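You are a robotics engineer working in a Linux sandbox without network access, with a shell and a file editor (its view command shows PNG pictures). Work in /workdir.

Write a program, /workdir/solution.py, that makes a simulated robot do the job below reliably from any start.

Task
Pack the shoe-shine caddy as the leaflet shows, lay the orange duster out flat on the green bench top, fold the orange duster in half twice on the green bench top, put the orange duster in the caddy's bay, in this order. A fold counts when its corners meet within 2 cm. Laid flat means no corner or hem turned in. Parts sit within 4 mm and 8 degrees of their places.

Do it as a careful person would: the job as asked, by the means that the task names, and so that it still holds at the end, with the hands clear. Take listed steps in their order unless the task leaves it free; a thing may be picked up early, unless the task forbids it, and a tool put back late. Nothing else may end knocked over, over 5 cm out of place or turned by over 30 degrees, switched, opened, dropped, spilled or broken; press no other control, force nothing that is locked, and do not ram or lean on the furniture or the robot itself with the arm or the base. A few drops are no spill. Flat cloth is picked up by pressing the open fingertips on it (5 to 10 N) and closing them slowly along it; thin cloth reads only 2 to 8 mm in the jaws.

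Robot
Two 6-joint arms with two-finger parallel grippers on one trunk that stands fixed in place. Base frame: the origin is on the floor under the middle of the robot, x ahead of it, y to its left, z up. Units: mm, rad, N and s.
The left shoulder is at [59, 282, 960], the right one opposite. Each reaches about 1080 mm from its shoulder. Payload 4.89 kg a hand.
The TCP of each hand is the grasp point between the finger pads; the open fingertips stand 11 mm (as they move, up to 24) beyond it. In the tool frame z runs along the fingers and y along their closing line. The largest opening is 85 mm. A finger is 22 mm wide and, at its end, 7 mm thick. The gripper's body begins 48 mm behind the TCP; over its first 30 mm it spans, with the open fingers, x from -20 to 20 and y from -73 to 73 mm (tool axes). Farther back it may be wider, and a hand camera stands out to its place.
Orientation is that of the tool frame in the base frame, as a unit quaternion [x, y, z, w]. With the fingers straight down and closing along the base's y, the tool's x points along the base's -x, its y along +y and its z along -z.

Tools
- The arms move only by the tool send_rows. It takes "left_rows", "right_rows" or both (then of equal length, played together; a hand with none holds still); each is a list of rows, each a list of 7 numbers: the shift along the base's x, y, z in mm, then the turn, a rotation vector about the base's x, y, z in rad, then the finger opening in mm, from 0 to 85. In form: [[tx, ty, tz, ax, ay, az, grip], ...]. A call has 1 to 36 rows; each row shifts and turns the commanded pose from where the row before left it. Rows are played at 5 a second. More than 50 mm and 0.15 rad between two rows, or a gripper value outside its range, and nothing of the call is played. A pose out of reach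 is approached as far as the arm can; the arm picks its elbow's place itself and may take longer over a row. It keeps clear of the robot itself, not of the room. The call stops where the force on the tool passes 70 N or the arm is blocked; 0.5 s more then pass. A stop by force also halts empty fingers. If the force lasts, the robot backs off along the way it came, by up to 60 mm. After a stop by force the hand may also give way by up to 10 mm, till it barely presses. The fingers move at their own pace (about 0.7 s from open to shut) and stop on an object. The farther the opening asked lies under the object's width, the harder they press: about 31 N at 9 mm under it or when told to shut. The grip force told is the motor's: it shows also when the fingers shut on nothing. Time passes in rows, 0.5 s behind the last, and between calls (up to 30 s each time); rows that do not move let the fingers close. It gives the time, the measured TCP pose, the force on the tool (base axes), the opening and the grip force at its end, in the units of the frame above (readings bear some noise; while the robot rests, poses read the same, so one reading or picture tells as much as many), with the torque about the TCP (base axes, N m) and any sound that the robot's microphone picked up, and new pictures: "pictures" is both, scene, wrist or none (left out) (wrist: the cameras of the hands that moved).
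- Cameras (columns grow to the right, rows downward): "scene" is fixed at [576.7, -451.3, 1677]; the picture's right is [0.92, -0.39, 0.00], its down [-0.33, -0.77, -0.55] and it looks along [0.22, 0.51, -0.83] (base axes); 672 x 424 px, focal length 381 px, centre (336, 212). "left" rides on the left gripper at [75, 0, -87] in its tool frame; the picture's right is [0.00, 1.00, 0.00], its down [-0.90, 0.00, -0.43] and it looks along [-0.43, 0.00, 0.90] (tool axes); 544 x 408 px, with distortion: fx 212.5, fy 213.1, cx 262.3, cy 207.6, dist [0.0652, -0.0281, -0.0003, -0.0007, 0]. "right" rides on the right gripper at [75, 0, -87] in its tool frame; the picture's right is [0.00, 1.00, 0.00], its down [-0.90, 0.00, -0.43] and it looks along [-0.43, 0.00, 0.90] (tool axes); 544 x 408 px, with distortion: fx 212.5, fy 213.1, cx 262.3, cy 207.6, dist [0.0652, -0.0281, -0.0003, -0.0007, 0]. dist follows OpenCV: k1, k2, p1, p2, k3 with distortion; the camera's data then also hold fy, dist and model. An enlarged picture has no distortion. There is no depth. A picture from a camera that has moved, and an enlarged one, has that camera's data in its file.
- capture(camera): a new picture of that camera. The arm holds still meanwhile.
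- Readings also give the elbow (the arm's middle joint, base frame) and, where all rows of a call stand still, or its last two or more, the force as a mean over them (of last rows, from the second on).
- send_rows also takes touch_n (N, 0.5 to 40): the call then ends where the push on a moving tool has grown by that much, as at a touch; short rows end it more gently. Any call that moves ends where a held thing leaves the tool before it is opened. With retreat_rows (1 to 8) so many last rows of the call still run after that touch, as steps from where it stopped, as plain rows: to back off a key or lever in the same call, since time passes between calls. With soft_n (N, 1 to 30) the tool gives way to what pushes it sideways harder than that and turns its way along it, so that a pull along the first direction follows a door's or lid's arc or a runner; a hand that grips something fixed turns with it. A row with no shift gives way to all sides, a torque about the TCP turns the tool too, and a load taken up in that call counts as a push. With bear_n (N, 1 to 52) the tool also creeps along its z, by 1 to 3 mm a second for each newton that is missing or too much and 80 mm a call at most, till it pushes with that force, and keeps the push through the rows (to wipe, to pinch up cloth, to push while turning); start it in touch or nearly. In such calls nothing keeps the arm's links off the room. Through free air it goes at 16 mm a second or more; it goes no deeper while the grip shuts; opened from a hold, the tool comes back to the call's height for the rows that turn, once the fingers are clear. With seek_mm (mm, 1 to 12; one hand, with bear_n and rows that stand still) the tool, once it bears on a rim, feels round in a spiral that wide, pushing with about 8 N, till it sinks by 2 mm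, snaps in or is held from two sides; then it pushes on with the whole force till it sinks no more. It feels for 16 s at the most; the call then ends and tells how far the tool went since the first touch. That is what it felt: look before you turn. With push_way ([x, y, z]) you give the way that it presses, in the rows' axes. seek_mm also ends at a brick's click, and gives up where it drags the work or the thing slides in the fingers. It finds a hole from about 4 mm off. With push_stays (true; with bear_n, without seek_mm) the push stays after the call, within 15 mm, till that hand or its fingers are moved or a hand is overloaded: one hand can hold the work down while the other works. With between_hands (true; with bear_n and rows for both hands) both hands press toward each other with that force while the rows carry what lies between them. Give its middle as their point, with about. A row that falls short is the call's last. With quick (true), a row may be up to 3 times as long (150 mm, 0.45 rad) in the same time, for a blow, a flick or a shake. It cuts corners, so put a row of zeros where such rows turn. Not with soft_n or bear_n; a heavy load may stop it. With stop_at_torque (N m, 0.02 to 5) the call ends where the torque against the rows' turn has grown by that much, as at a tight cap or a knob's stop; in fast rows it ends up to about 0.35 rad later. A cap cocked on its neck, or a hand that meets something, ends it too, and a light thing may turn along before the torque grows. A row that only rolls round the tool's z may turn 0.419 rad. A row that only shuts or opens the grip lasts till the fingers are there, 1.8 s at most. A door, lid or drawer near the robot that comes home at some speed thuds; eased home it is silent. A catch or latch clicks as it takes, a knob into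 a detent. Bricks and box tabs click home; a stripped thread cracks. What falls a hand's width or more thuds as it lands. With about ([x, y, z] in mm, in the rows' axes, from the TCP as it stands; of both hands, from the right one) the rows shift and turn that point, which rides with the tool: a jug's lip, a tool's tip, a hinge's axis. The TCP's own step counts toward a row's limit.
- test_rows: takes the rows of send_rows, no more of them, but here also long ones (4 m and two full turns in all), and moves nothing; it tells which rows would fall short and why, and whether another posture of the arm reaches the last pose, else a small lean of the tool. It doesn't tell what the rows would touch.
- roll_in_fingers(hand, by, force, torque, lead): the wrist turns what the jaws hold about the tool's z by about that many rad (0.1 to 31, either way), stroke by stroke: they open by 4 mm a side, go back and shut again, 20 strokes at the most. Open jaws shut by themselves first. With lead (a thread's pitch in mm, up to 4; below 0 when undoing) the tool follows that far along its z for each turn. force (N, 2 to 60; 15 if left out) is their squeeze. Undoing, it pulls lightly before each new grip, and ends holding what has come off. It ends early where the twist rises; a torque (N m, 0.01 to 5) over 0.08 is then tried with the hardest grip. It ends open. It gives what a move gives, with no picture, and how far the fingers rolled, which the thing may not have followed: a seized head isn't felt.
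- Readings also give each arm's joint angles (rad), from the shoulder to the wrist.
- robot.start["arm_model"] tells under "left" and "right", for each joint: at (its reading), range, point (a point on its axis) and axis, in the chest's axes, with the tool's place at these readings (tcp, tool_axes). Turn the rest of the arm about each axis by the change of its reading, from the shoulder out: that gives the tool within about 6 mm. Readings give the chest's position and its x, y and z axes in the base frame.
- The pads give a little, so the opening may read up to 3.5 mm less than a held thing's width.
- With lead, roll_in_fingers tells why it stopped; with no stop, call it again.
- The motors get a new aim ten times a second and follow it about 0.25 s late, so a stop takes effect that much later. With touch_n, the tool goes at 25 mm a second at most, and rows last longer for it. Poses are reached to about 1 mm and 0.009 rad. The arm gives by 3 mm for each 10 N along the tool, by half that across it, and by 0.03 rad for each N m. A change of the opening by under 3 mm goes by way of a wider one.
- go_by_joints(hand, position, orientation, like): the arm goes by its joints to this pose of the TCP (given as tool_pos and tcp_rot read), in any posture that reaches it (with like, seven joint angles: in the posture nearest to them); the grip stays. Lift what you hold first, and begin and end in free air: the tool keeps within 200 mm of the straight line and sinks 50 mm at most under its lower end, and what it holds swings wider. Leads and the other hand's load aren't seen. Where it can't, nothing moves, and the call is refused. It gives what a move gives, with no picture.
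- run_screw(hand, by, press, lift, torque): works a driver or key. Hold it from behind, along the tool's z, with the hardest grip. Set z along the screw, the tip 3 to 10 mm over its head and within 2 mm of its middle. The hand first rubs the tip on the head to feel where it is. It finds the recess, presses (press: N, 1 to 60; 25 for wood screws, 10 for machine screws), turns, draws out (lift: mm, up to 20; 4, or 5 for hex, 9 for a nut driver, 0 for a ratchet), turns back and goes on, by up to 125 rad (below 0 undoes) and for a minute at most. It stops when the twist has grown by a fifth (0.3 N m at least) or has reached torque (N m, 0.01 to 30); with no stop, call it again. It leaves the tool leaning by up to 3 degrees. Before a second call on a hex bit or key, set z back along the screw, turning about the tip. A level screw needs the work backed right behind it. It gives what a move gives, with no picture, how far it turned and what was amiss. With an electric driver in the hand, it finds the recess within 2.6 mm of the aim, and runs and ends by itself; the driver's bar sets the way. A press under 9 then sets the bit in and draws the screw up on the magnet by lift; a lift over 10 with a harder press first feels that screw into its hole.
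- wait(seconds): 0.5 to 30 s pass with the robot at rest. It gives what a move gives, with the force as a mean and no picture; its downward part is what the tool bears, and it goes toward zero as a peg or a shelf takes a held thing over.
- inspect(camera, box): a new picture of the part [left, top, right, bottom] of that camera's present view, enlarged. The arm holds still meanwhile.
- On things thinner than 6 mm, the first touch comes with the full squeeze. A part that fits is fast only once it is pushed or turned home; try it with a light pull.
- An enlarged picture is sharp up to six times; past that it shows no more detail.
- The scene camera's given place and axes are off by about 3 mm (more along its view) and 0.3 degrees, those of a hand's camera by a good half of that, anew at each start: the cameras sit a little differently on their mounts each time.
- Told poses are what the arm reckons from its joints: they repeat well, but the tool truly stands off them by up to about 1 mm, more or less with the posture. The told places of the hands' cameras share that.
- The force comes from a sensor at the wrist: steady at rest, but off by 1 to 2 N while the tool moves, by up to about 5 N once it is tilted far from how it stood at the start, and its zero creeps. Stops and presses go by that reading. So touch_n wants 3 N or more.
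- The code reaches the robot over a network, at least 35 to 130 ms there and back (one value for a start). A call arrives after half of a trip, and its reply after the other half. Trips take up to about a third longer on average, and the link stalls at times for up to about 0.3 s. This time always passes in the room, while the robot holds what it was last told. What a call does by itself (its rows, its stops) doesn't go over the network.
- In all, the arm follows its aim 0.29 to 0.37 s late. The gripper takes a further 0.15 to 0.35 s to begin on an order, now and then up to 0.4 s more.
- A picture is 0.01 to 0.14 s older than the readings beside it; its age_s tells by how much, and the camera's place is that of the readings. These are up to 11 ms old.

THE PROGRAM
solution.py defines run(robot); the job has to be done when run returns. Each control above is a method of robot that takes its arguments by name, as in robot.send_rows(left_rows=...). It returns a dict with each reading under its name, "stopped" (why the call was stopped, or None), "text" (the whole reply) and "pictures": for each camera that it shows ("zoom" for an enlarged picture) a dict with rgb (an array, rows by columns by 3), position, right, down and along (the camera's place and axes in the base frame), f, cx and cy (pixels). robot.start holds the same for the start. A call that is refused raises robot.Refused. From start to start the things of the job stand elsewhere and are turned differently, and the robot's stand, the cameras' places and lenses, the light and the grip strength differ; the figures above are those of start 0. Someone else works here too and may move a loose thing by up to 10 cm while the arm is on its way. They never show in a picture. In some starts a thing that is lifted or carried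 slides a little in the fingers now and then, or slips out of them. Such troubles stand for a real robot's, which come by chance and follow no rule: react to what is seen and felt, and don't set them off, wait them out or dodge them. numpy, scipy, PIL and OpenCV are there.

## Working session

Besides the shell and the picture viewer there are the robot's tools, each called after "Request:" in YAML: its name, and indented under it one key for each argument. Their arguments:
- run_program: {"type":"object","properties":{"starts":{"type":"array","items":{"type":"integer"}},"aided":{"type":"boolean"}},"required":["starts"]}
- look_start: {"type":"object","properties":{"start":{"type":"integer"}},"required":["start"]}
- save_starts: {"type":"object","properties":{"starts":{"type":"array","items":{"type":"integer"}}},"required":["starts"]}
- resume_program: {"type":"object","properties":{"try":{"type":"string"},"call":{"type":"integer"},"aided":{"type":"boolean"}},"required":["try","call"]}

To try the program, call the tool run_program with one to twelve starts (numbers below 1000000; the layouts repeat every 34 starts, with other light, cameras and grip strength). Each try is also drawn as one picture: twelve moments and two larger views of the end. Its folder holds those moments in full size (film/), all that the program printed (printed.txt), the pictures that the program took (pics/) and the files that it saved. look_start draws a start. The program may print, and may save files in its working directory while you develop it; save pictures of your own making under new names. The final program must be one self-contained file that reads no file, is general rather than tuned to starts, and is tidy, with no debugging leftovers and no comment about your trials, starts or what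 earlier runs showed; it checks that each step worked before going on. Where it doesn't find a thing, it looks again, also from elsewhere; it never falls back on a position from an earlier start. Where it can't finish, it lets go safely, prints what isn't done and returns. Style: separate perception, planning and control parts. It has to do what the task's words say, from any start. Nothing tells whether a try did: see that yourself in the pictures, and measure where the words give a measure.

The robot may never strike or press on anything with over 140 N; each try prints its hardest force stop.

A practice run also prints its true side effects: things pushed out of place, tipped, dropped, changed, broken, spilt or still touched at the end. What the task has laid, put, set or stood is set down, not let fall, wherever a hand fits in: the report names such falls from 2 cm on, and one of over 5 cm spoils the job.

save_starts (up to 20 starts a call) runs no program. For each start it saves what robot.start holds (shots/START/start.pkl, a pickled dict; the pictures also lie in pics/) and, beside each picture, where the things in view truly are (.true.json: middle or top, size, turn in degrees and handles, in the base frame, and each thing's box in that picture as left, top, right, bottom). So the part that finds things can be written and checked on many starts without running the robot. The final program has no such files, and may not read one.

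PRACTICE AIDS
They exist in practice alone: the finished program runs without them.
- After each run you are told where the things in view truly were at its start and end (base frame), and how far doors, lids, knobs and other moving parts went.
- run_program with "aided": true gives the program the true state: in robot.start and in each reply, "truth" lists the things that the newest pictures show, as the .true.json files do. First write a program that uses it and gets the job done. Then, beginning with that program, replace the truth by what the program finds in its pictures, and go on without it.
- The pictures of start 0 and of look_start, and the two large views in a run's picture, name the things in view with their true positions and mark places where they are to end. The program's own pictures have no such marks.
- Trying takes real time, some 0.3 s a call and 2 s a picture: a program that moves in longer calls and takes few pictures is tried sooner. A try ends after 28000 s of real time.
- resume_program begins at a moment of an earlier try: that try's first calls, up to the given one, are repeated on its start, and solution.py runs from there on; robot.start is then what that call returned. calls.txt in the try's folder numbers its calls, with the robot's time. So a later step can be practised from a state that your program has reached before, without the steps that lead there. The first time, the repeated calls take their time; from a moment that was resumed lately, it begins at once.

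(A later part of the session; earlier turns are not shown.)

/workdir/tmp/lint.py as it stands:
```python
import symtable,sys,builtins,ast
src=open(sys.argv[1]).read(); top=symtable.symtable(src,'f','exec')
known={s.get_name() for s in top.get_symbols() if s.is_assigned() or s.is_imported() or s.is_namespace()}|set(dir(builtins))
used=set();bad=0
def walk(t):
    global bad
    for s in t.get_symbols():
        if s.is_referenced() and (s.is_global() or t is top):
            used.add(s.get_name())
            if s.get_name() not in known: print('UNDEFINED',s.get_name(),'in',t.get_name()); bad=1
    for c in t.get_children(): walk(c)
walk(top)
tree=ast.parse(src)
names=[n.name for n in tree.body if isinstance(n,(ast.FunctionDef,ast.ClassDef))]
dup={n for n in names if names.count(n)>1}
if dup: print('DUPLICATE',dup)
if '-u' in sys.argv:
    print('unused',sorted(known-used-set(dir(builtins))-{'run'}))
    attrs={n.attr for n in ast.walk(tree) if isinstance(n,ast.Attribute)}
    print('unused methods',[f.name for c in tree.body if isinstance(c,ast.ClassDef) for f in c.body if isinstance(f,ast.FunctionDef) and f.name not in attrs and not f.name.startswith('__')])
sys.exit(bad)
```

```bash
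cd /workdir; ls; wc -l src/*.py exp/*.py; cat mk.sh
```

```text
__pycache__
exp
mk.sh
pics
runs
shots
solution.py
src
start0
tmp
   18 src/a_head.py
  234 src/b_geom.py
   99 src/b_shapes.py
  145 src/c1_see.py
  224 src/c2_things.py
   78 src/c3_cloth.py
   74 src/d_arm.py
  325 src/e_plan.py
   95 src/g_control.py
  126 src/h_work.py
  190 src/i_pack.py
   29 exp/cl.py
   67 exp/core0.py
   32 exp/dev.py
   10 exp/e1.py
   13 exp/e2.py
   17 exp/e3.py
   25 exp/e4.py
   44 exp/e5.py
   13 exp/e6.py
   25 exp/e7.py
   11 exp/e8.py
   31 exp/pk.py
 1925 total
#!/bin/bash
# mk.sh exp/file... : build an experiment as solution.py
cd /workdir; cat src/[a-y]*.py exp/dev.py "$@" > solution.py; python3 tmp/lint.py solution.py && echo built
```

```bash
cd /workdir; cat src/a_head.py src/b_geom.py src/b_shapes.py
```

```text
"""Pack the shoe-shine caddy, spread the duster, fold it twice and put it in the bay.

Layout of this file: known shapes, geometry, perception, planning, control, the job.
Lengths are in mm, angles in rad, all in the robot's base frame unless said otherwise.
"""
import itertools
from dataclasses import dataclass, field, replace
from functools import cached_property, lru_cache

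import cv2
import numpy as np
from scipy import ndimage, optimize
from scipy.spatial.transform import Rotation

HANDS = ("left", "right")
UP = np.array([0.0, 0.0, 1.0])
BENCH_Z = 740.0


# ======================================================================================
# Geometry
# ======================================================================================

FINGERS_DOWN = np.diag([-1.0, 1.0, -1.0, 1.0])


def other(hand):
    return HANDS[1 - HANDS.index(hand)]


def unit(v):
    v = np.asarray(v, float)
    return v / max(np.linalg.norm(v), 1e-9)


def heading(angle):
    return np.array([np.cos(angle), np.sin(angle)])


def angle_of(v):
    return float(np.arctan2(v[1], v[0]))


def left_of(v):
    return np.array([-v[1], v[0]])


def wrap(angle, period=2 * np.pi):
    return (angle + period / 2) % period - period / 2


def at(xy, z):
    return np.array([xy[0], xy[1], z], float)


def turn2(angle):
    c, s = np.cos(angle), np.sin(angle)
    return np.array([[c, -s], [s, c]])


def frame_at(pos=(0, 0, 0), yaw=0.0, turn=(0, 0, 0)):
    """A frame as a 4 x 4 matrix: turned by yaw, then by the rotation vector turn."""
    frame = np.eye(4)
    frame[:2, :2] = turn2(yaw)
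    frame[:3, :3] = cv2.Rodrigues(np.array(turn, float))[0] @ frame[:3, :3]
    frame[:3, 3] = pos
    return frame


def out_of(frame, points):
    return np.asarray(points, float) @ frame[:3, :3].T + frame[:3, 3]


def into(frame, points):
    return (np.asarray(points, float) - frame[:3, 3]) @ frame[:3, :3]


def yaw_of(frame):
    return angle_of(frame[:2, 0])


def nudged(frame, x, y, yaw=0.0):
    """The frame shifted along the bench and turned about the vertical through its origin."""
    turned = frame_at(frame[:3, 3] + [x, y, 0], yaw)
    turned[:3, :3] = turned[:3, :3] @ frame[:3, :3]
    return turned


@dataclass(frozen=True)
class Prism:
    """An upright prism over a rounded rectangle, in the frame of the thing it belongs to."""
    half_length: float
    half_width: float
    low: float
    high: float
    rounding: float = 0.0
    middle: tuple = (0.0, 0.0)

    @staticmethod
    def disc(radius, low, high, middle=(0.0, 0.0)):
        return Prism(radius, radius, low, high, radius, middle)

    @staticmethod
    def box(xs, ys, zs):
        return Prism(np.ptp(xs) / 2, np.ptp(ys) / 2, *zs, 0.0, (np.mean(xs), np.mean(ys)))

    @cached_property
    def core(self):
        return np.array([self.half_length, self.half_width]) - self.rounding

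    def rim(self, z):
        count = 32 if self.rounding else 4
        ways = heading((np.arange(count) + 0.5) * 2 * np.pi / count).T
        return np.c_[self.middle + ways * self.rounding + np.sign(ways) * self.core, np.full(count, z)]

    @property
    def corners(self):
        return np.vstack([self.rim(self.low), self.rim(self.high)])

    def side_distance(self, points):
        beyond = np.abs(points[..., :2] - self.middle) - self.core
        return (np.linalg.norm(np.maximum(beyond, 0), axis=-1) + np.minimum(beyond.max(-1), 0)
                - self.rounding)

    def distance(self, points):
        side = self.side_distance(points)
        upright = np.maximum(self.low - points[..., 2], points[..., 2] - self.high)
        return (np.hypot(np.maximum(side, 0), np.maximum(upright, 0))
                + np.minimum(np.maximum(side, upright), 0))


@dataclass(frozen=True)
class Pose:
    """A pose of the TCP: turned by yaw about the vertical, then leant.

    At yaw 0 the jaws close along y and the camera is on the robot's side. lean is the
    level way in which the fingers point, its length the angle from straight down.
    """
    pos: np.ndarray
    yaw: float = 0.0
    lean: np.ndarray = field(default_factory=lambda: np.zeros(2))

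    @cached_property
    def frame(self):
        return frame_at(self.pos, self.yaw, (self.lean[1], -self.lean[0], 0.0)) @ FINGERS_DOWN

    @property
    def rot(self):
        return self.frame[:3, :3]

    @staticmethod
    def from_rot(pos, rot, yaw_near=0.0):
        lean = unit(rot[:2, 2]) * np.arccos(np.clip(-rot[2, 2], -1, 1))
        upright = Rotation.from_rotvec([-lean[1], lean[0], 0.0]).as_matrix() @ rot
        yaw = yaw_near + wrap(angle_of(-upright[:2, 0]) - yaw_near)
        return Pose(np.array(pos, float), yaw, lean)

    def moved(self, shift):
        return replace(self, pos=self.pos + shift)

    def at_height(self, z):
        return replace(self, pos=at(self.pos, z))

    def toward(self, other, share):
        return Pose(self.pos + share * (other.pos - self.pos),
                    self.yaw + share * (other.yaw - self.yaw),
                    self.lean + share * (other.lean - self.lean))

    def turn_to(self, other):
        """An upper bound of the angle turned on the way to the other pose."""
        return float(np.hypot(other.yaw - self.yaw, np.linalg.norm(other.lean - self.lean)))


class View:
    """A picture with the camera that took it."""

    def __init__(self, picture, mount=np.eye(4)):
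        """mount is the camera's true frame within the frame that the picture tells."""
        self.rgb = np.ascontiguousarray(picture["rgb"])
        told = frame_at(picture["position"])
        told[:3, :3] = np.array([picture[k] for k in ("right", "down", "along")]).T
        self.frame = told @ mount
        self.origin, self.axes = self.frame[:3, 3], self.frame[:3, :3].T
        self.hidden = np.zeros(self.rgb.shape[:2], np.uint8)
        self.focal = np.array([picture["f"], picture.get("fy", picture["f"])], float)
        self.centre = np.array([picture["cx"], picture["cy"]], float) - 0.5
        self.dist = np.array(picture.get("dist", np.zeros(5)), float)
        self.size = np.array(self.rgb.shape[1::-1])

    def project(self, points):
        """Pixels of base-frame points; those out of the lens's field land far outside."""
        local = (np.asarray(points, float) - self.origin) @ self.axes.T
        depth = np.maximum(local[..., 2], 1e-3)
        x, y = local[..., 0] / depth, local[..., 1] / depth
        r2 = np.minimum(x * x + y * y, 2.6)
        k1, k2, p1, p2, k3 = self.dist
        radial = 1 + r2 * (k1 + r2 * (k2 + r2 * k3))
        x, y = np.clip(x, -5, 5), np.clip(y, -5, 5)
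        bent = np.stack([x * radial + 2 * p1 * x * y + p2 * (r2 + 2 * x * x),
                         y * radial + 2 * p2 * x * y + p1 * (r2 + 2 * y * y)], -1)
        return bent * self.focal + self.centre

    def on_plane(self, pixels, z):
        """Base-frame points where the pixels' rays meet the level plane at height z."""
        pixels = np.asarray(pixels, float)
        flat = (pixels.reshape(-1, 1, 2) - self.centre) / self.focal
        flat = cv2.undistortPoints(flat, np.eye(3), self.dist).reshape(-1, 2)
        rays = np.c_[flat, np.ones(len(flat))] @ self.axes
        length = (z - self.origin[2]) / np.minimum(rays[:, 2], -1e-3)
        return (self.origin + rays * length[:, None]).reshape(pixels.shape[:-1] + (3,))

    def sees(self, points, margin=0):
        pixels = self.project(points)
        return np.all((pixels >= margin) & (pixels <= self.size - 1 - margin), -1)

    def cover(self, mask, points):
        """Mark in a mask what the convex body with these corners covers."""
        hull = cv2.convexHull(np.round(self.project(points)).astype(np.int32))
        cv2.fillConvexPoly(mask, hull, 1)
        cv2.polylines(mask, [hull], True, 1, 5)

    def shows(self, points, hidden=None):
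        columns, rows = np.moveaxis(np.clip(self.project(points), 0, self.size - 1).astype(int), -1, 0)
        return self.sees(points, 2) & ((self.hidden if hidden is None else hidden)[rows, columns] == 0)

    def sample(self, image, points):
        """The image's values at the pixels of base-frame points, arranged in two axes."""
        pixels = self.project(points).astype(np.float32)
        return cv2.remap(image, pixels[..., 0], pixels[..., 1], cv2.INTER_LINEAR)


class Grid:
    """A level raster over the base frame: rows run along x, columns along y."""

    def __init__(self, low, high, step):
        self.low, self.step = np.array(low, float), step
        self.shape = tuple(np.ceil((np.array(high) - self.low) / step).astype(int))

    def points(self, z):
        xy = self.place(np.stack(np.indices(self.shape), -1))
        return np.dstack([xy, np.full(self.shape, float(z))])

    def place(self, cells):
        return self.low + np.asarray(cells, float) * self.step

    def cell(self, xy):
        return (np.asarray(xy, float)[..., :2] - self.low) / self.step

    def read(self, image, xy, outside=0.0):
        cells = np.moveaxis(self.cell(xy), -1, 0)
        return ndimage.map_coordinates(image.astype(np.float32), cells, order=1, cval=outside)



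# ======================================================================================
# Known shapes and colours
# ======================================================================================

# Brightness, red over green and blue over green: logarithms, counted from the bench's.
COLOURS = {
    "green": (0.0, 0.0, 0.0), "wood": (0.42, 0.32, -0.08), "cream": (0.65, 0.23, 0.15),
    "black": (-1.15, 0.27, 0.17), "brown": (-0.45, 0.82, -0.38), "red": (-0.55, 1.35, 0.14),
    "blue": (-0.45, -0.12, 0.70), "orange": (-0.05, 0.98, -0.72),
}


@dataclass(frozen=True)
class Kind:
    """A kind of part. Its frame is in the middle of its foot; the last piece is its top."""
    name: str
    colours: tuple
    size: tuple
    pieces: tuple
    grips: tuple  # heights over the foot that the fingertips may reach down to
    holes: tuple  # in the caddy's frame

    @property
    def cap(self):
        return self.pieces[-1]

    @property
    def round(self):
        return self.cap.half_length == self.cap.half_width

    @property
    def foot(self):
        length, width = np.array(self.size) / 2
        return Prism(length, width, 0.0, self.cap.high, width * self.round)

    @property
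    def bulk(self):
        """Prisms that enclose the part, each from the foot up."""
        if self is not DAUBER:
            return [replace(self.foot, high=self.cap.high + 1)]
        return [replace(self.foot, high=self.cap.low + 1), Prism.disc(self.cap.rounding + 0.6, 0, self.cap.high + 1)]

    def width_at(self, grip):
        return 2 * max(piece.half_width for piece in self.bulk if piece.high > grip)


BRUSH = Kind("buffing brush", ("black", "brown"), (95, 30),
             (Prism(47.3, 15, 0, 17, 1.5), Prism(46.5, 14, 20, 35, 3.5)), (14, 19), ((157, 55), (157, -55)))
POT = Kind("cream pot", ("blue", "red"), (36, 36),
           (Prism.disc(16.5, 0.5, 10), Prism.disc(17.3, 10, 28), Prism.disc(17.7, 35, 46.5)), (22, 33),
           ((102, 86), (102, -86)))
DAUBER = Kind("dauber", ("black", "brown", "cream"), (24, 24),
              (Prism.disc(12, 0, 15), Prism.disc(12, 34, 39), Prism.disc(10.2, 40, 55.3)), (30, 42),
              ((102, 40), (102, 0), (102, -40)))
TIN = Kind("wax tin", ("black", "brown", "cream"), (52, 52),
           (Prism.disc(25.5, 0, 15), Prism.disc(26, 16, 25.5)), (13,), ((35, 72), (35, 0), (35, -72)))
LEAFLET_ORDER = (BRUSH, POT, DAUBER, TIN)

# The caddy's frame is in the middle of its foot, x running from the bay to the holes.
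CADDY_FLOOR, CADDY_TOP = 12.0, 22.0
HOLE_PLAY = 1.0
HOLE_BLOCK = Prism.box((-1, 185), (-120, 120), (0, CADDY_TOP))
BAY_BLOCK = Prism.box((-185, -1), (-120, 120), (0, 36))
BAY = Prism.box((-178, -8), (-113, 113), (0, CADDY_FLOOR))
BAY_WALLS = tuple(Prism.box(xs, ys, (0, 36)) for xs, ys in (
    ((-185, -178), (-120, 120)), ((-8, -1), (-120, 120)),
    ((-185, -1), (-120, -113)), ((-185, -1), (113, 120))))

# The room's frame is at the front right corner of the bench top.
FAR = 3000.0
BENCH_SIZE = np.array([710.0, 1390.0])
BENCH_TOP = Prism.box((-FAR, FAR), (-FAR, FAR), (-FAR, 0))
WALLS = (Prism.box((-FAR, FAR), (-FAR, -130), (0, FAR)), Prism.box((BENCH_SIZE[0], FAR), (-FAR, FAR), (0, FAR)))
WALL_SHELF = Prism.box((-FAR, -265), (-FAR, 12), (640, FAR))
LEAFLET_WIDTH, LEAFLET_SLOPE = 420.0, 0.48

FINGER_HALF = 11.0


def fingertip(width):
    """How far the fingertips stand beyond the TCP."""
    return float(np.interp(width, (0, 28, 40, 56, 70, 85), (24, 23.5, 22.3, 20, 16.5, 11)))


def finger_pieces(width):
    """The fingers and the palm, in the tool frame."""
    tip, pad = fingertip(width), width / 2
    one_side = ((11, (pad, pad + 7), (tip - 37, tip)), (11, (pad, pad + 14), (tip - 38, tip - 7)),
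                (14, (pad + 2, pad + 31), (tip - 57, tip - 38)), (19.5, (8, pad + 12), (-90, tip - 46)),
                (9, (pad + 12, max(pad + 29, 62)), (-92, tip - 57)))
    return [Prism.box((-half, half), side * np.array(ys), zs)
            for half, ys, zs in one_side for side in (-1, 1)] + [Prism.box((-18, 18), (-38, 38), (-100, -44))]


WRIST_PIECES = (Prism.disc(38, -230, -92), Prism.box((58, 98), (-15, 15), (-124, -78)),
                Prism.box((-58, -33), (-19, 19), (-129, -78)))
CAMERA_IN_TOOL = np.array([75.0, 0.0, -87.0])
```

```bash
cd /workdir; cat src/c1_see.py src/c2_things.py src/c3_cloth.py
```

```text
# ======================================================================================
# Perception: colours and outlines
# ======================================================================================

class Sight(View):
    """A view in which each pixel is weighed against the known colours."""

    @cached_property
    def tones(self):
        """Each pixel in the measures of COLOURS."""
        rgb = cv2.GaussianBlur(self.rgb.astype(np.float32), (0, 0), 0.7)
        red, green, blue = np.moveaxis(rgb, -1, 0)
        bench = (green > 1.1 * red) & (green > 1.06 * blue) & (green > 35)
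        base = np.median(rgb[bench], 0) if bench.mean() > 0.01 else np.array([100.0, 125.0, 97.0])
        logs = np.log(rgb + 8) - np.log(base + 8)
        return np.dstack([logs.mean(2), logs[..., 0] - logs[..., 1], logs[..., 2] - logs[..., 1]]
                         ).astype(np.float32)

    @cached_property
    def likeness(self):
        """For each known colour, how surely each pixel is of it, from 0 to 1."""
        odds = {name: np.exp(-0.5 * colour_misfit(self.tones, name)) for name in COLOURS}
        total = sum(odds.values()) + 1e-3
        return {name: (odd / total).astype(np.float32) for name, odd in odds.items()}


def colour_misfit(tones, name):
    """How ill tones fit a colour that shade may darken and gloss may take part of the way to cream."""
    matt = np.float32(COLOURS[name])
    slack = 0.07 + 0.11 * np.hypot(*matt[1:])
    misfits = []
    for gloss in (0.0,) if name in ("wood", "cream", "orange") else (0.0, 0.25, 0.5):
        light, red, blue = np.moveaxis(tones - matt - gloss * (np.float32(COLOURS["cream"]) - matt), -1, 0)
        misfits.append((light / np.where(light < 0, 0.45, 0.3)) ** 2
                       + (red ** 2 + blue ** 2) / slack ** 2 + 2 * gloss)
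    return np.minimum.reduce(misfits)


def colour_map(sights, points, colour):
    """How surely the points are of a colour in every sight that shows them; NaN where none does."""
    maps = [np.where(sight.shows(points), sight.sample(sight.likeness[colour], points), np.nan)
            for sight in sights]
    return np.fmin.reduce(maps)


def top_map(sights, points, colour):
    """How surely the points lie on something of a colour. Gloss only adds light, so the colour is
    judged in the sight that shows each point darkest."""
    lights = np.array([np.where(sight.shows(points), sight.sample(sight.tones[..., 0], points), np.inf)
                       for sight in sights])
    colours = np.array([colour_map([sight], points, colour) for sight in sights])
    bare = np.fmax.reduce([colour_map([sight], points, "green") for sight in sights])
    return (1 - bare) * np.take_along_axis(colours, lights.argmin(0)[None], 0)[0]


def search_shape(shown, grid, shape, yaws, allowed=True):
    """Where a flat shape best fills a colour map and its surroundings don't: score, place, yaw."""
    reach = int((np.hypot(shape.half_length, shape.half_width) + 6 * grid.step) / grid.step)
    offsets = (np.stack(np.indices((2 * reach + 1,) * 2), -1) - reach) * grid.step
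    seen, shown = np.isfinite(shown).astype(np.float32), np.nan_to_num(shown).astype(np.float32)

    def mean_over(kernel):
        kernel = (kernel / kernel.sum()).astype(np.float32)
        total, share = (cv2.filter2D(image, -1, kernel, borderType=cv2.BORDER_CONSTANT)
                        for image in (shown, seen))
        return total / np.maximum(share, 0.7)

    best = (-1.0, None, 0.0)
    for yaw in yaws:
        beyond = shape.side_distance(offsets @ turn2(yaw)) / grid.step
        score = np.where(allowed, mean_over(beyond < -0.5) - mean_over((beyond > 1) & (beyond < 5)), -1.0)
        cell = np.unravel_index(score.argmax(), score.shape)
        if score[cell] > best[0]:
            best = (float(score[cell]), grid.place(cell), yaw)
    return best


def line_points(view, frame, corners, hidden):
    """Points along the convex outline of some corners, and its outward normals in the picture."""
    pixels = view.project(out_of(frame, corners))
    hull = cv2.convexHull(pixels.astype(np.float32), returnPoints=False)[:, 0]
    ends = np.roll(hull, -1)
    sides = pixels[ends] - pixels[hull]
    lengths = np.linalg.norm(sides, axis=1)
    run = np.r_[0, np.cumsum(lengths)]
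    marks = np.arange(0.5, run[-1], max(4.0, run[-1] / 160))
    side = np.searchsorted(run, marks) - 1
    share = ((marks - run[side]) / lengths[side])[:, None]
    points = corners[hull[side]] * (1 - share) + corners[ends[side]] * share
    normals = sides[side, ::-1] * [1, -1] / lengths[side, None]
    shown = view.shows(out_of(frame, points), hidden)
    return points[shown], normals[shown]


def outline_points(view, frame, pieces, rims=()):
    """What the view should show of a thing's outlines: those of its pieces and of some flat rims."""
    lines = [line_points(view, frame, rim, view.hidden) for rim in rims]
    hidden = view.hidden.copy()
    eye = into(frame, view.origin)
    for piece in sorted(pieces, key=lambda piece: piece.distance(eye)):
        lines.append(line_points(view, frame, piece.corners, hidden))
        view.cover(hidden, out_of(frame, piece.corners))
    return [np.vstack(column) for column in zip(*lines)]


def nearest_edges(view, places, normals, reach):
    """The pixels where the colour changes most, up to reach mm along each normal, and mm a pixel."""
    scale = np.maximum((places - view.origin) @ view.axes[2], 1.0) / view.focal[0]
    steps = np.linspace(-1, 1, 41)
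    probes = steps * (reach / scale + 1.0)[:, None]
    pixels = (view.project(places)[:, None] + probes[..., None] * normals[:, None]).astype(np.float32)
    roots = cv2.GaussianBlur(np.sqrt(view.rgb.astype(np.float32) + 8), (0, 0), 0.9)
    change = np.gradient(cv2.remap(roots, pixels[..., 0], pixels[..., 1], cv2.INTER_CUBIC), axis=1)
    change = ndimage.gaussian_filter1d(change, 1.5, axis=1)
    strength = np.abs(change.mean(2)) + 3 * change.std(2)
    best = (strength * (1 - 0.5 * steps ** 2)).argmax(1)
    return pixels[np.arange(len(best)), best], scale


def fit_outlines(views, frame_for, spread, pieces, rims=(), reaches=(4.0, 2.5, 1.5, 1.5)):
    """Fit a thing's outlines to the views. frame_for(values, view) is its frame for some values,
    which are expected within spread of zero. Gives the values and the share of outline found."""
    values, spread = np.zeros(len(spread)), np.array(spread, float)
    for reach in reaches:
        found = []
        for view in views:
            frame = frame_for(values, view)
            points, normals = outline_points(view, frame, pieces, rims)
            if len(points):
                found.append((view, points, normals, *nearest_edges(view, out_of(frame, points), normals, reach)))
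        if sum(len(one[1]) for one in found) < 15:
            return values, 0.0

        def gaps(values):
            return np.concatenate([np.sum((view.project(out_of(frame_for(values, view), points)) - pixels)
                                          * normals, 1) * scale for view, points, normals, pixels, scale in found])

        def misfits(values):
            gap = gaps(values) / (0.3 * reach)
            return np.r_[0.5 * np.sign(gap) * np.sqrt(np.log1p(gap ** 2)), values / spread]

        values = optimize.least_squares(misfits, values, x_scale=spread, max_nfev=20).x
    return values, float(np.mean(np.abs(gaps(values)) < np.maximum(np.concatenate([one[4] for one in found]), 0.8)))


# ======================================================================================
# Perception: the bench, the caddy, the leaflet and the parts
# ======================================================================================

@dataclass(eq=False)
class Part:
    kind: Kind
    colour: str
    frame: np.ndarray = None  # None while it is not known where the part is
    hole: tuple = None
    relayed: bool = False
    packed: bool = False

    @property
    def name(self):
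        return f"{self.colour} {self.kind.name}"


@dataclass
class Scene:
    """What is known of the things on the bench."""
    parts: list
    caddy: np.ndarray = None
    bench: np.ndarray = None  # its front right corner
    leaflet: list = field(default_factory=list)

    @property
    def loose(self):
        return [part for part in self.parts if not part.packed]

    def on_bench(self, xy, margin=0.0):
        return np.all((xy > self.bench + margin) & (xy < self.bench + BENCH_SIZE - margin), -1)

    def seat(self, part):
        """The frame of a part that sits in its hole."""
        return self.caddy @ frame_at(at(part.hole, CADDY_FLOOR), np.pi / 2)

    def things(self, but=None):
        """What stands on the bench, as frames with prisms."""
        things = list(self.leaflet)
        if self.caddy is not None:
            things += [(self.caddy, piece) for piece in (HOLE_BLOCK, BAY, *BAY_WALLS)]
        for part in self.parts:
            frame = self.seat(part) if part.packed else part.frame
            if part is not but and frame is not None:
                things += [(frame, piece) for piece in part.kind.bulk]
        return things

    def room(self):
        """The bench, the walls and the shelf; till the bench is found, as near as they can be."""
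        if self.bench is None:
            return [(frame_at(BENCH_Z * UP), BENCH_TOP), (frame_at((FAR, -495, BENCH_Z)), WALL_SHELF)]
        return [(frame_at(at(self.bench, BENCH_Z)), piece) for piece in (BENCH_TOP, WALL_SHELF, *WALLS)]


def largest_patch(mask):
    labels, count = ndimage.label(mask)
    return labels == 1 + np.bincount(labels.ravel())[1:].argmax() if count else mask


def green_area(sights, grid):
    """The part of the bench that the sights show, with all that stands on it."""
    maps = [colour_map([sight], grid.points(BENCH_Z), "green") for sight in sights]
    green = largest_patch(ndimage.binary_opening(np.fmax.reduce(maps) > 0.6, iterations=2))
    area = np.zeros(grid.shape, np.uint8)
    if green.any():
        cv2.fillConvexPoly(area, cv2.convexHull(np.argwhere(green)[:, ::-1].astype(np.int32)), 1)
    return area > 0


def find_bench(sights):
    """The bench's front right corner."""
    grid = Grid((100, -1000), (1500, 1100), 4.0)
    cells = np.argwhere(green_area(sights, grid))
    return grid.place(np.percentile(cells, 0.3, axis=0)) if len(cells) else None


def find_caddy(sight):
    """The caddy's frame and the share of its outlines that the sight bears out, or None."""
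    grid = Grid((100, -800), (1400, 900), 5.0)
    wood = colour_map([sight], grid.points(BENCH_Z + CADDY_TOP), "wood")
    whole = Prism(185, 120, 0, 0)
    score, xy, yaw = search_shape(wood, grid, whole, np.arange(0, np.pi, np.pi / 36), green_area([sight], grid))
    if score < 0.3:
        return None
    fits = [fit_caddy([sight], frame_at(at(xy, BENCH_Z), wrap(yaw + turn)), (12.0, 8.0, 5.0, 3.0))
            for turn in (0, np.pi)]
    return max(fits, key=lambda fit: fit[1])


def read_dots(sights, scene):
    """Give each part the hole whose floor bears its colour."""
    patch = np.stack(np.indices((5, 5)), -1) * 2.0 - 4.0
    for kind in LEAFLET_ORDER:
        parts = [part for part in scene.parts if part.kind is kind]
        floors = [out_of(scene.caddy, np.dstack([patch + hole, np.full((5, 5), CADDY_FLOOR)]))
                  for hole in kind.holes]
        votes = [[sum(np.nansum(colour_map([sight], floor, part.colour)) for sight in sights)
                  for floor in floors] for part in parts]
        for i, j in zip(*optimize.linear_sum_assignment(votes, maximize=True)):
            parts[i].hole = kind.holes[j]


def find_leaflet(sight, scene):
    """The leaflet and its stand as obstacles, from the line along which it meets the bench."""
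    grid = Grid(scene.bench + 10, scene.bench + BENCH_SIZE - 10, 3.0)
    white = largest_patch(ndimage.binary_opening(colour_map([sight], grid.points(BENCH_Z), "cream") > 0.5))
    columns = np.flatnonzero(white.any(0))
    if len(columns) * grid.step < 200:
        return []
    front = grid.place(np.c_[white.argmax(0)[columns], columns])
    foot = max((front[np.abs((front - a) @ left_of(unit(b - a))) < 4]
                for a, b in itertools.combinations(front[::8], 2)), key=len)
    _, way, _ = fit_line(foot)
    half = max(np.ptp(foot @ way) / 2, LEAFLET_WIDTH - np.ptp(foot @ way) / 2) + 3
    frame = frame_at(at((foot[0] + foot[-1]) / 2, BENCH_Z), angle_of(way) - np.pi / 2)
    return [(frame @ frame_at(turn=(0, LEAFLET_SLOPE, 0)), Prism.box((0, 90), (-half, half), (0, 305))),
            (frame, Prism.box((95, 200), (-half, half), (0, 170)))]


def hole_rims():
    rims = []
    for kind in LEAFLET_ORDER:
        foot = kind.foot
        length, width = foot.half_length + HOLE_PLAY, foot.half_width + HOLE_PLAY
        for hole in kind.holes:
            shape = Prism.disc(width, 0, 0, hole) if kind.round else Prism(width, length, 0, 0, 0, hole)
            rims.append(shape.rim(CADDY_TOP))
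    return rims


def fit_caddy(sights, caddy, reaches=(4.0, 2.5, 1.5)):
    values, found = fit_outlines(sights, lambda values, _: nudged(caddy, *values), (8, 8, 0.05),
                                 (HOLE_BLOCK, BAY_BLOCK), hole_rims(), reaches)
    return nudged(caddy, *values), found


def fit_mount(sights, caddy):
    """How a hand's camera truly sits, from several sights of the caddy; also the caddy's frame."""
    def frame_for(values, sight):
        seen = sight.frame @ frame_at(values[3:6], turn=values[6:])
        return sight.frame @ np.linalg.inv(seen) @ nudged(caddy, *values[:3])

    values, found = fit_outlines(sights, frame_for, (8, 8, 0.05, 2, 2, 3, 0.003, 0.003, 0.003),
                                 (HOLE_BLOCK, BAY_BLOCK), hole_rims(), (6.0, 4.0, 2.5, 1.5, 1.5))
    return frame_at(values[3:6], turn=values[6:]), nudged(caddy, *values[:3]), found


def fit_part(sights, kind, frame):
    values, found = fit_outlines(sights, lambda values, _: nudged(frame, *values),
                                 (6, 6, 1e-4 if kind.round else 0.15), kind.pieces)
    return nudged(frame, *values), found


def body_votes(sights, frame):
    """For each colour of dauber, how much of it shows below the tip of the dauber at this frame."""
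    points = out_of(frame, np.array([Prism.disc(6, 0, 0).rim(z)[::4] for z in range(6, 36, 4)]))
    votes = np.zeros(len(DAUBER.colours))
    for sight in sights:
        hidden = sight.hidden.copy()
        sight.cover(hidden, out_of(frame, DAUBER.cap.corners))
        shown = sight.shows(points, hidden)
        votes += [sight.sample(sight.likeness[colour], points)[shown].sum() for colour in DAUBER.colours]
    return dict(zip(DAUBER.colours, votes / (votes.sum() + 20)))


def find_parts(sights, scene):
    """Look for the loose parts whose place is not known, the large ones first."""
    grid = Grid(scene.bench, scene.bench + BENCH_SIZE, 2.0)

    def find_top(kind, colour):
        points = grid.points(BENCH_Z + kind.cap.high)
        low = grid.points(BENCH_Z + 10)
        free = np.all([piece.distance(into(frame, low)) > 6 for frame, piece in scene.things()] + others, 0)
        shown = top_map(sights, points, colour)
        if kind is TIN:
            shown = np.where(np.isnan(shown), shown, ndimage.grey_closing(np.nan_to_num(shown), 5))
        yaws = [0.0] if kind.round else np.arange(0, np.pi, np.pi / 24)
        score, xy, yaw = search_shape(shown, grid, kind.cap, yaws, free)
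        if score < 0.55:
            return None
        near = sorted(sights, key=lambda sight: np.linalg.norm(sight.origin[:2] - xy))[:3]
        frame, _ = fit_part(near, kind, frame_at(at(xy, BENCH_Z), yaw))
        others.append(kind.foot.distance(into(frame, low)) > 6)
        return frame

    others = [scene.on_bench(grid.points(0)[..., :2], 8)]
    for kind in (BRUSH, TIN, POT):
        for part in scene.loose:
            if part.kind is kind and part.frame is None:
                part.frame = find_top(kind, part.colour)
    daubers = [part for part in scene.loose if part.kind is DAUBER and part.frame is None]
    frames = [frame for frame in (find_top(DAUBER, "wood") for _ in daubers) if frame is not None]
    if frames:
        votes = np.array([[vote[part.colour] for part in daubers]
                          for vote in (body_votes(sights, frame) for frame in frames)])
        for i, j in zip(*optimize.linear_sum_assignment(votes, maximize=True)):
            daubers[j].frame = frames[i] if votes[i, j] > 0.3 else None


def top_points(kind, frame):
    shares = np.array([0.15, 0.4, 0.85])[:, None, None]
    return out_of(frame, kind.cap.rim(0) * shares + kind.cap.high * UP)


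def top_shown(sight, kind, frame):
    """How much of a part's top hides the bench at this frame; None where the sight does not reach it."""
    bare = colour_map([sight], top_points(kind, frame), "green")
    return 1 - float(np.nanmean(bare)) if np.isfinite(bare).mean() > 0.6 else None


def fit_held(sight, kind, pose, hold):
    """How a part sits in the jaws now, given as its frame in the tool frame, as hold is."""
    def fit_from(first):
        def slid(values):
            return frame_at(first + values[:3], turn=(0, values[3], 0)) @ hold

        values, found = fit_outlines([sight], lambda values, _: pose.frame @ slid(values),
                                     (2, 0.4, 1, 0.015), kind.pieces, reaches=(3.0, 2.0, 1.5))
        return slid(values), found - 0.004 * np.linalg.norm(first)

    return max((fit_from(np.array([x, 0.0, 0.0])) for x in (0, -3, 3)), key=lambda fit: fit[1])

# ======================================================================================
# Perception: the duster
# ======================================================================================

def log_colour(rgb):
    return np.log(rgb.astype(np.float32) + 8.0)


def orangeness(rgb):
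    """Above zero on the duster, below it on the green bench; half-way at the border."""
    rgb = rgb.astype(np.float32)
    return (rgb[..., 0] - 1.1 * rgb[..., 1]) / (rgb[..., 0] + rgb[..., 1] + 20.0)


@dataclass
class Corner:
    """A sharp tip of the duster's outline. Its two sides run from it in the outline's sense."""
    tip: np.ndarray
    before: np.ndarray
    after: np.ndarray
    score: float

    @property
    def inward(self):
        return unit(self.before + self.after)


def trace_outline(mask, grid):
    """The largest outline of a mask, anticlockwise in the base frame, a point each mm."""
    contours, _ = cv2.findContours(mask.astype(np.uint8), cv2.RETR_EXTERNAL, cv2.CHAIN_APPROX_NONE)
    if not contours:
        return None
    line = grid.place(max(contours, key=cv2.contourArea)[:, 0, ::-1])
    if len(line) < 50:
        return None
    line = ndimage.gaussian_filter1d(line, 1.0, axis=0, mode="wrap")
    if cv2.contourArea(line.astype(np.float32), True) < 0:
        line = line[::-1]
    line = np.vstack([line, line[:1]])
    run = np.r_[0, np.cumsum(np.linalg.norm(np.diff(line, axis=0), axis=1))]
    marks = np.arange(0, run[-1], 1.0)
    return np.c_[np.interp(marks, run, line[:, 0]), np.interp(marks, run, line[:, 1])]


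def fit_line(points):
    """A point of the line, its way from the first point to the last, and the misfit."""
    middle = points.mean(0)
    _, spread, axes = np.linalg.svd(points - middle, full_matrices=False)
    way = axes[0] * np.sign((points[-1] - points[0]) @ axes[0])
    return middle, way, spread[1] / np.sqrt(len(points))


def cross2(a, b):
    return a[..., 0] * b[..., 1] - a[..., 1] * b[..., 0]


def find_corners(outline):
    """The outline's tips, best first: sharp, square ones with straight sides score near 1."""
    count = len(outline)
    back, forth = np.roll(outline, 9, 0) - outline, np.roll(outline, -9, 0) - outline
    bend = np.pi - np.arctan2(cross2(forth, back), np.sum(forth * back, 1)) % (2 * np.pi)
    peaks = (bend == ndimage.maximum_filter1d(bend, 19, mode="wrap")) & (bend > 0.6)
    corners = []
    for i in np.flatnonzero(peaks):
        sides = [outline[(i + sense * np.arange(4, 46)) % count] for sense in (-1, 1)]
        (a, way_a, _), (b, way_b, _) = [fit_line(side[:16]) for side in sides]
        if cross2(way_b, way_a) < 0.25:
            continue
        tip = a + way_a * cross2(b - a, way_b) / cross2(way_a, way_b)
        (_, before, misfit_a), (_, after, misfit_b) = [fit_line(side) for side in sides]
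        opening = np.arctan2(cross2(after, before), after @ before)
        blunt = max(np.linalg.norm(outline - tip, axis=1).min() - 1.0, 0.0)
        skew = (opening - np.pi / 2) / (0.3 if opening > np.pi / 2 else 0.5)
        flaws = skew ** 2 + (blunt / 1.5) ** 2 + (misfit_a ** 2 + misfit_b ** 2) / 1.2 ** 2
        corners.append(Corner(tip if blunt < 3 else outline[i], before, after, float(1 / (1 + flaws))))
    return sorted(corners, key=lambda corner: -corner.score)
```

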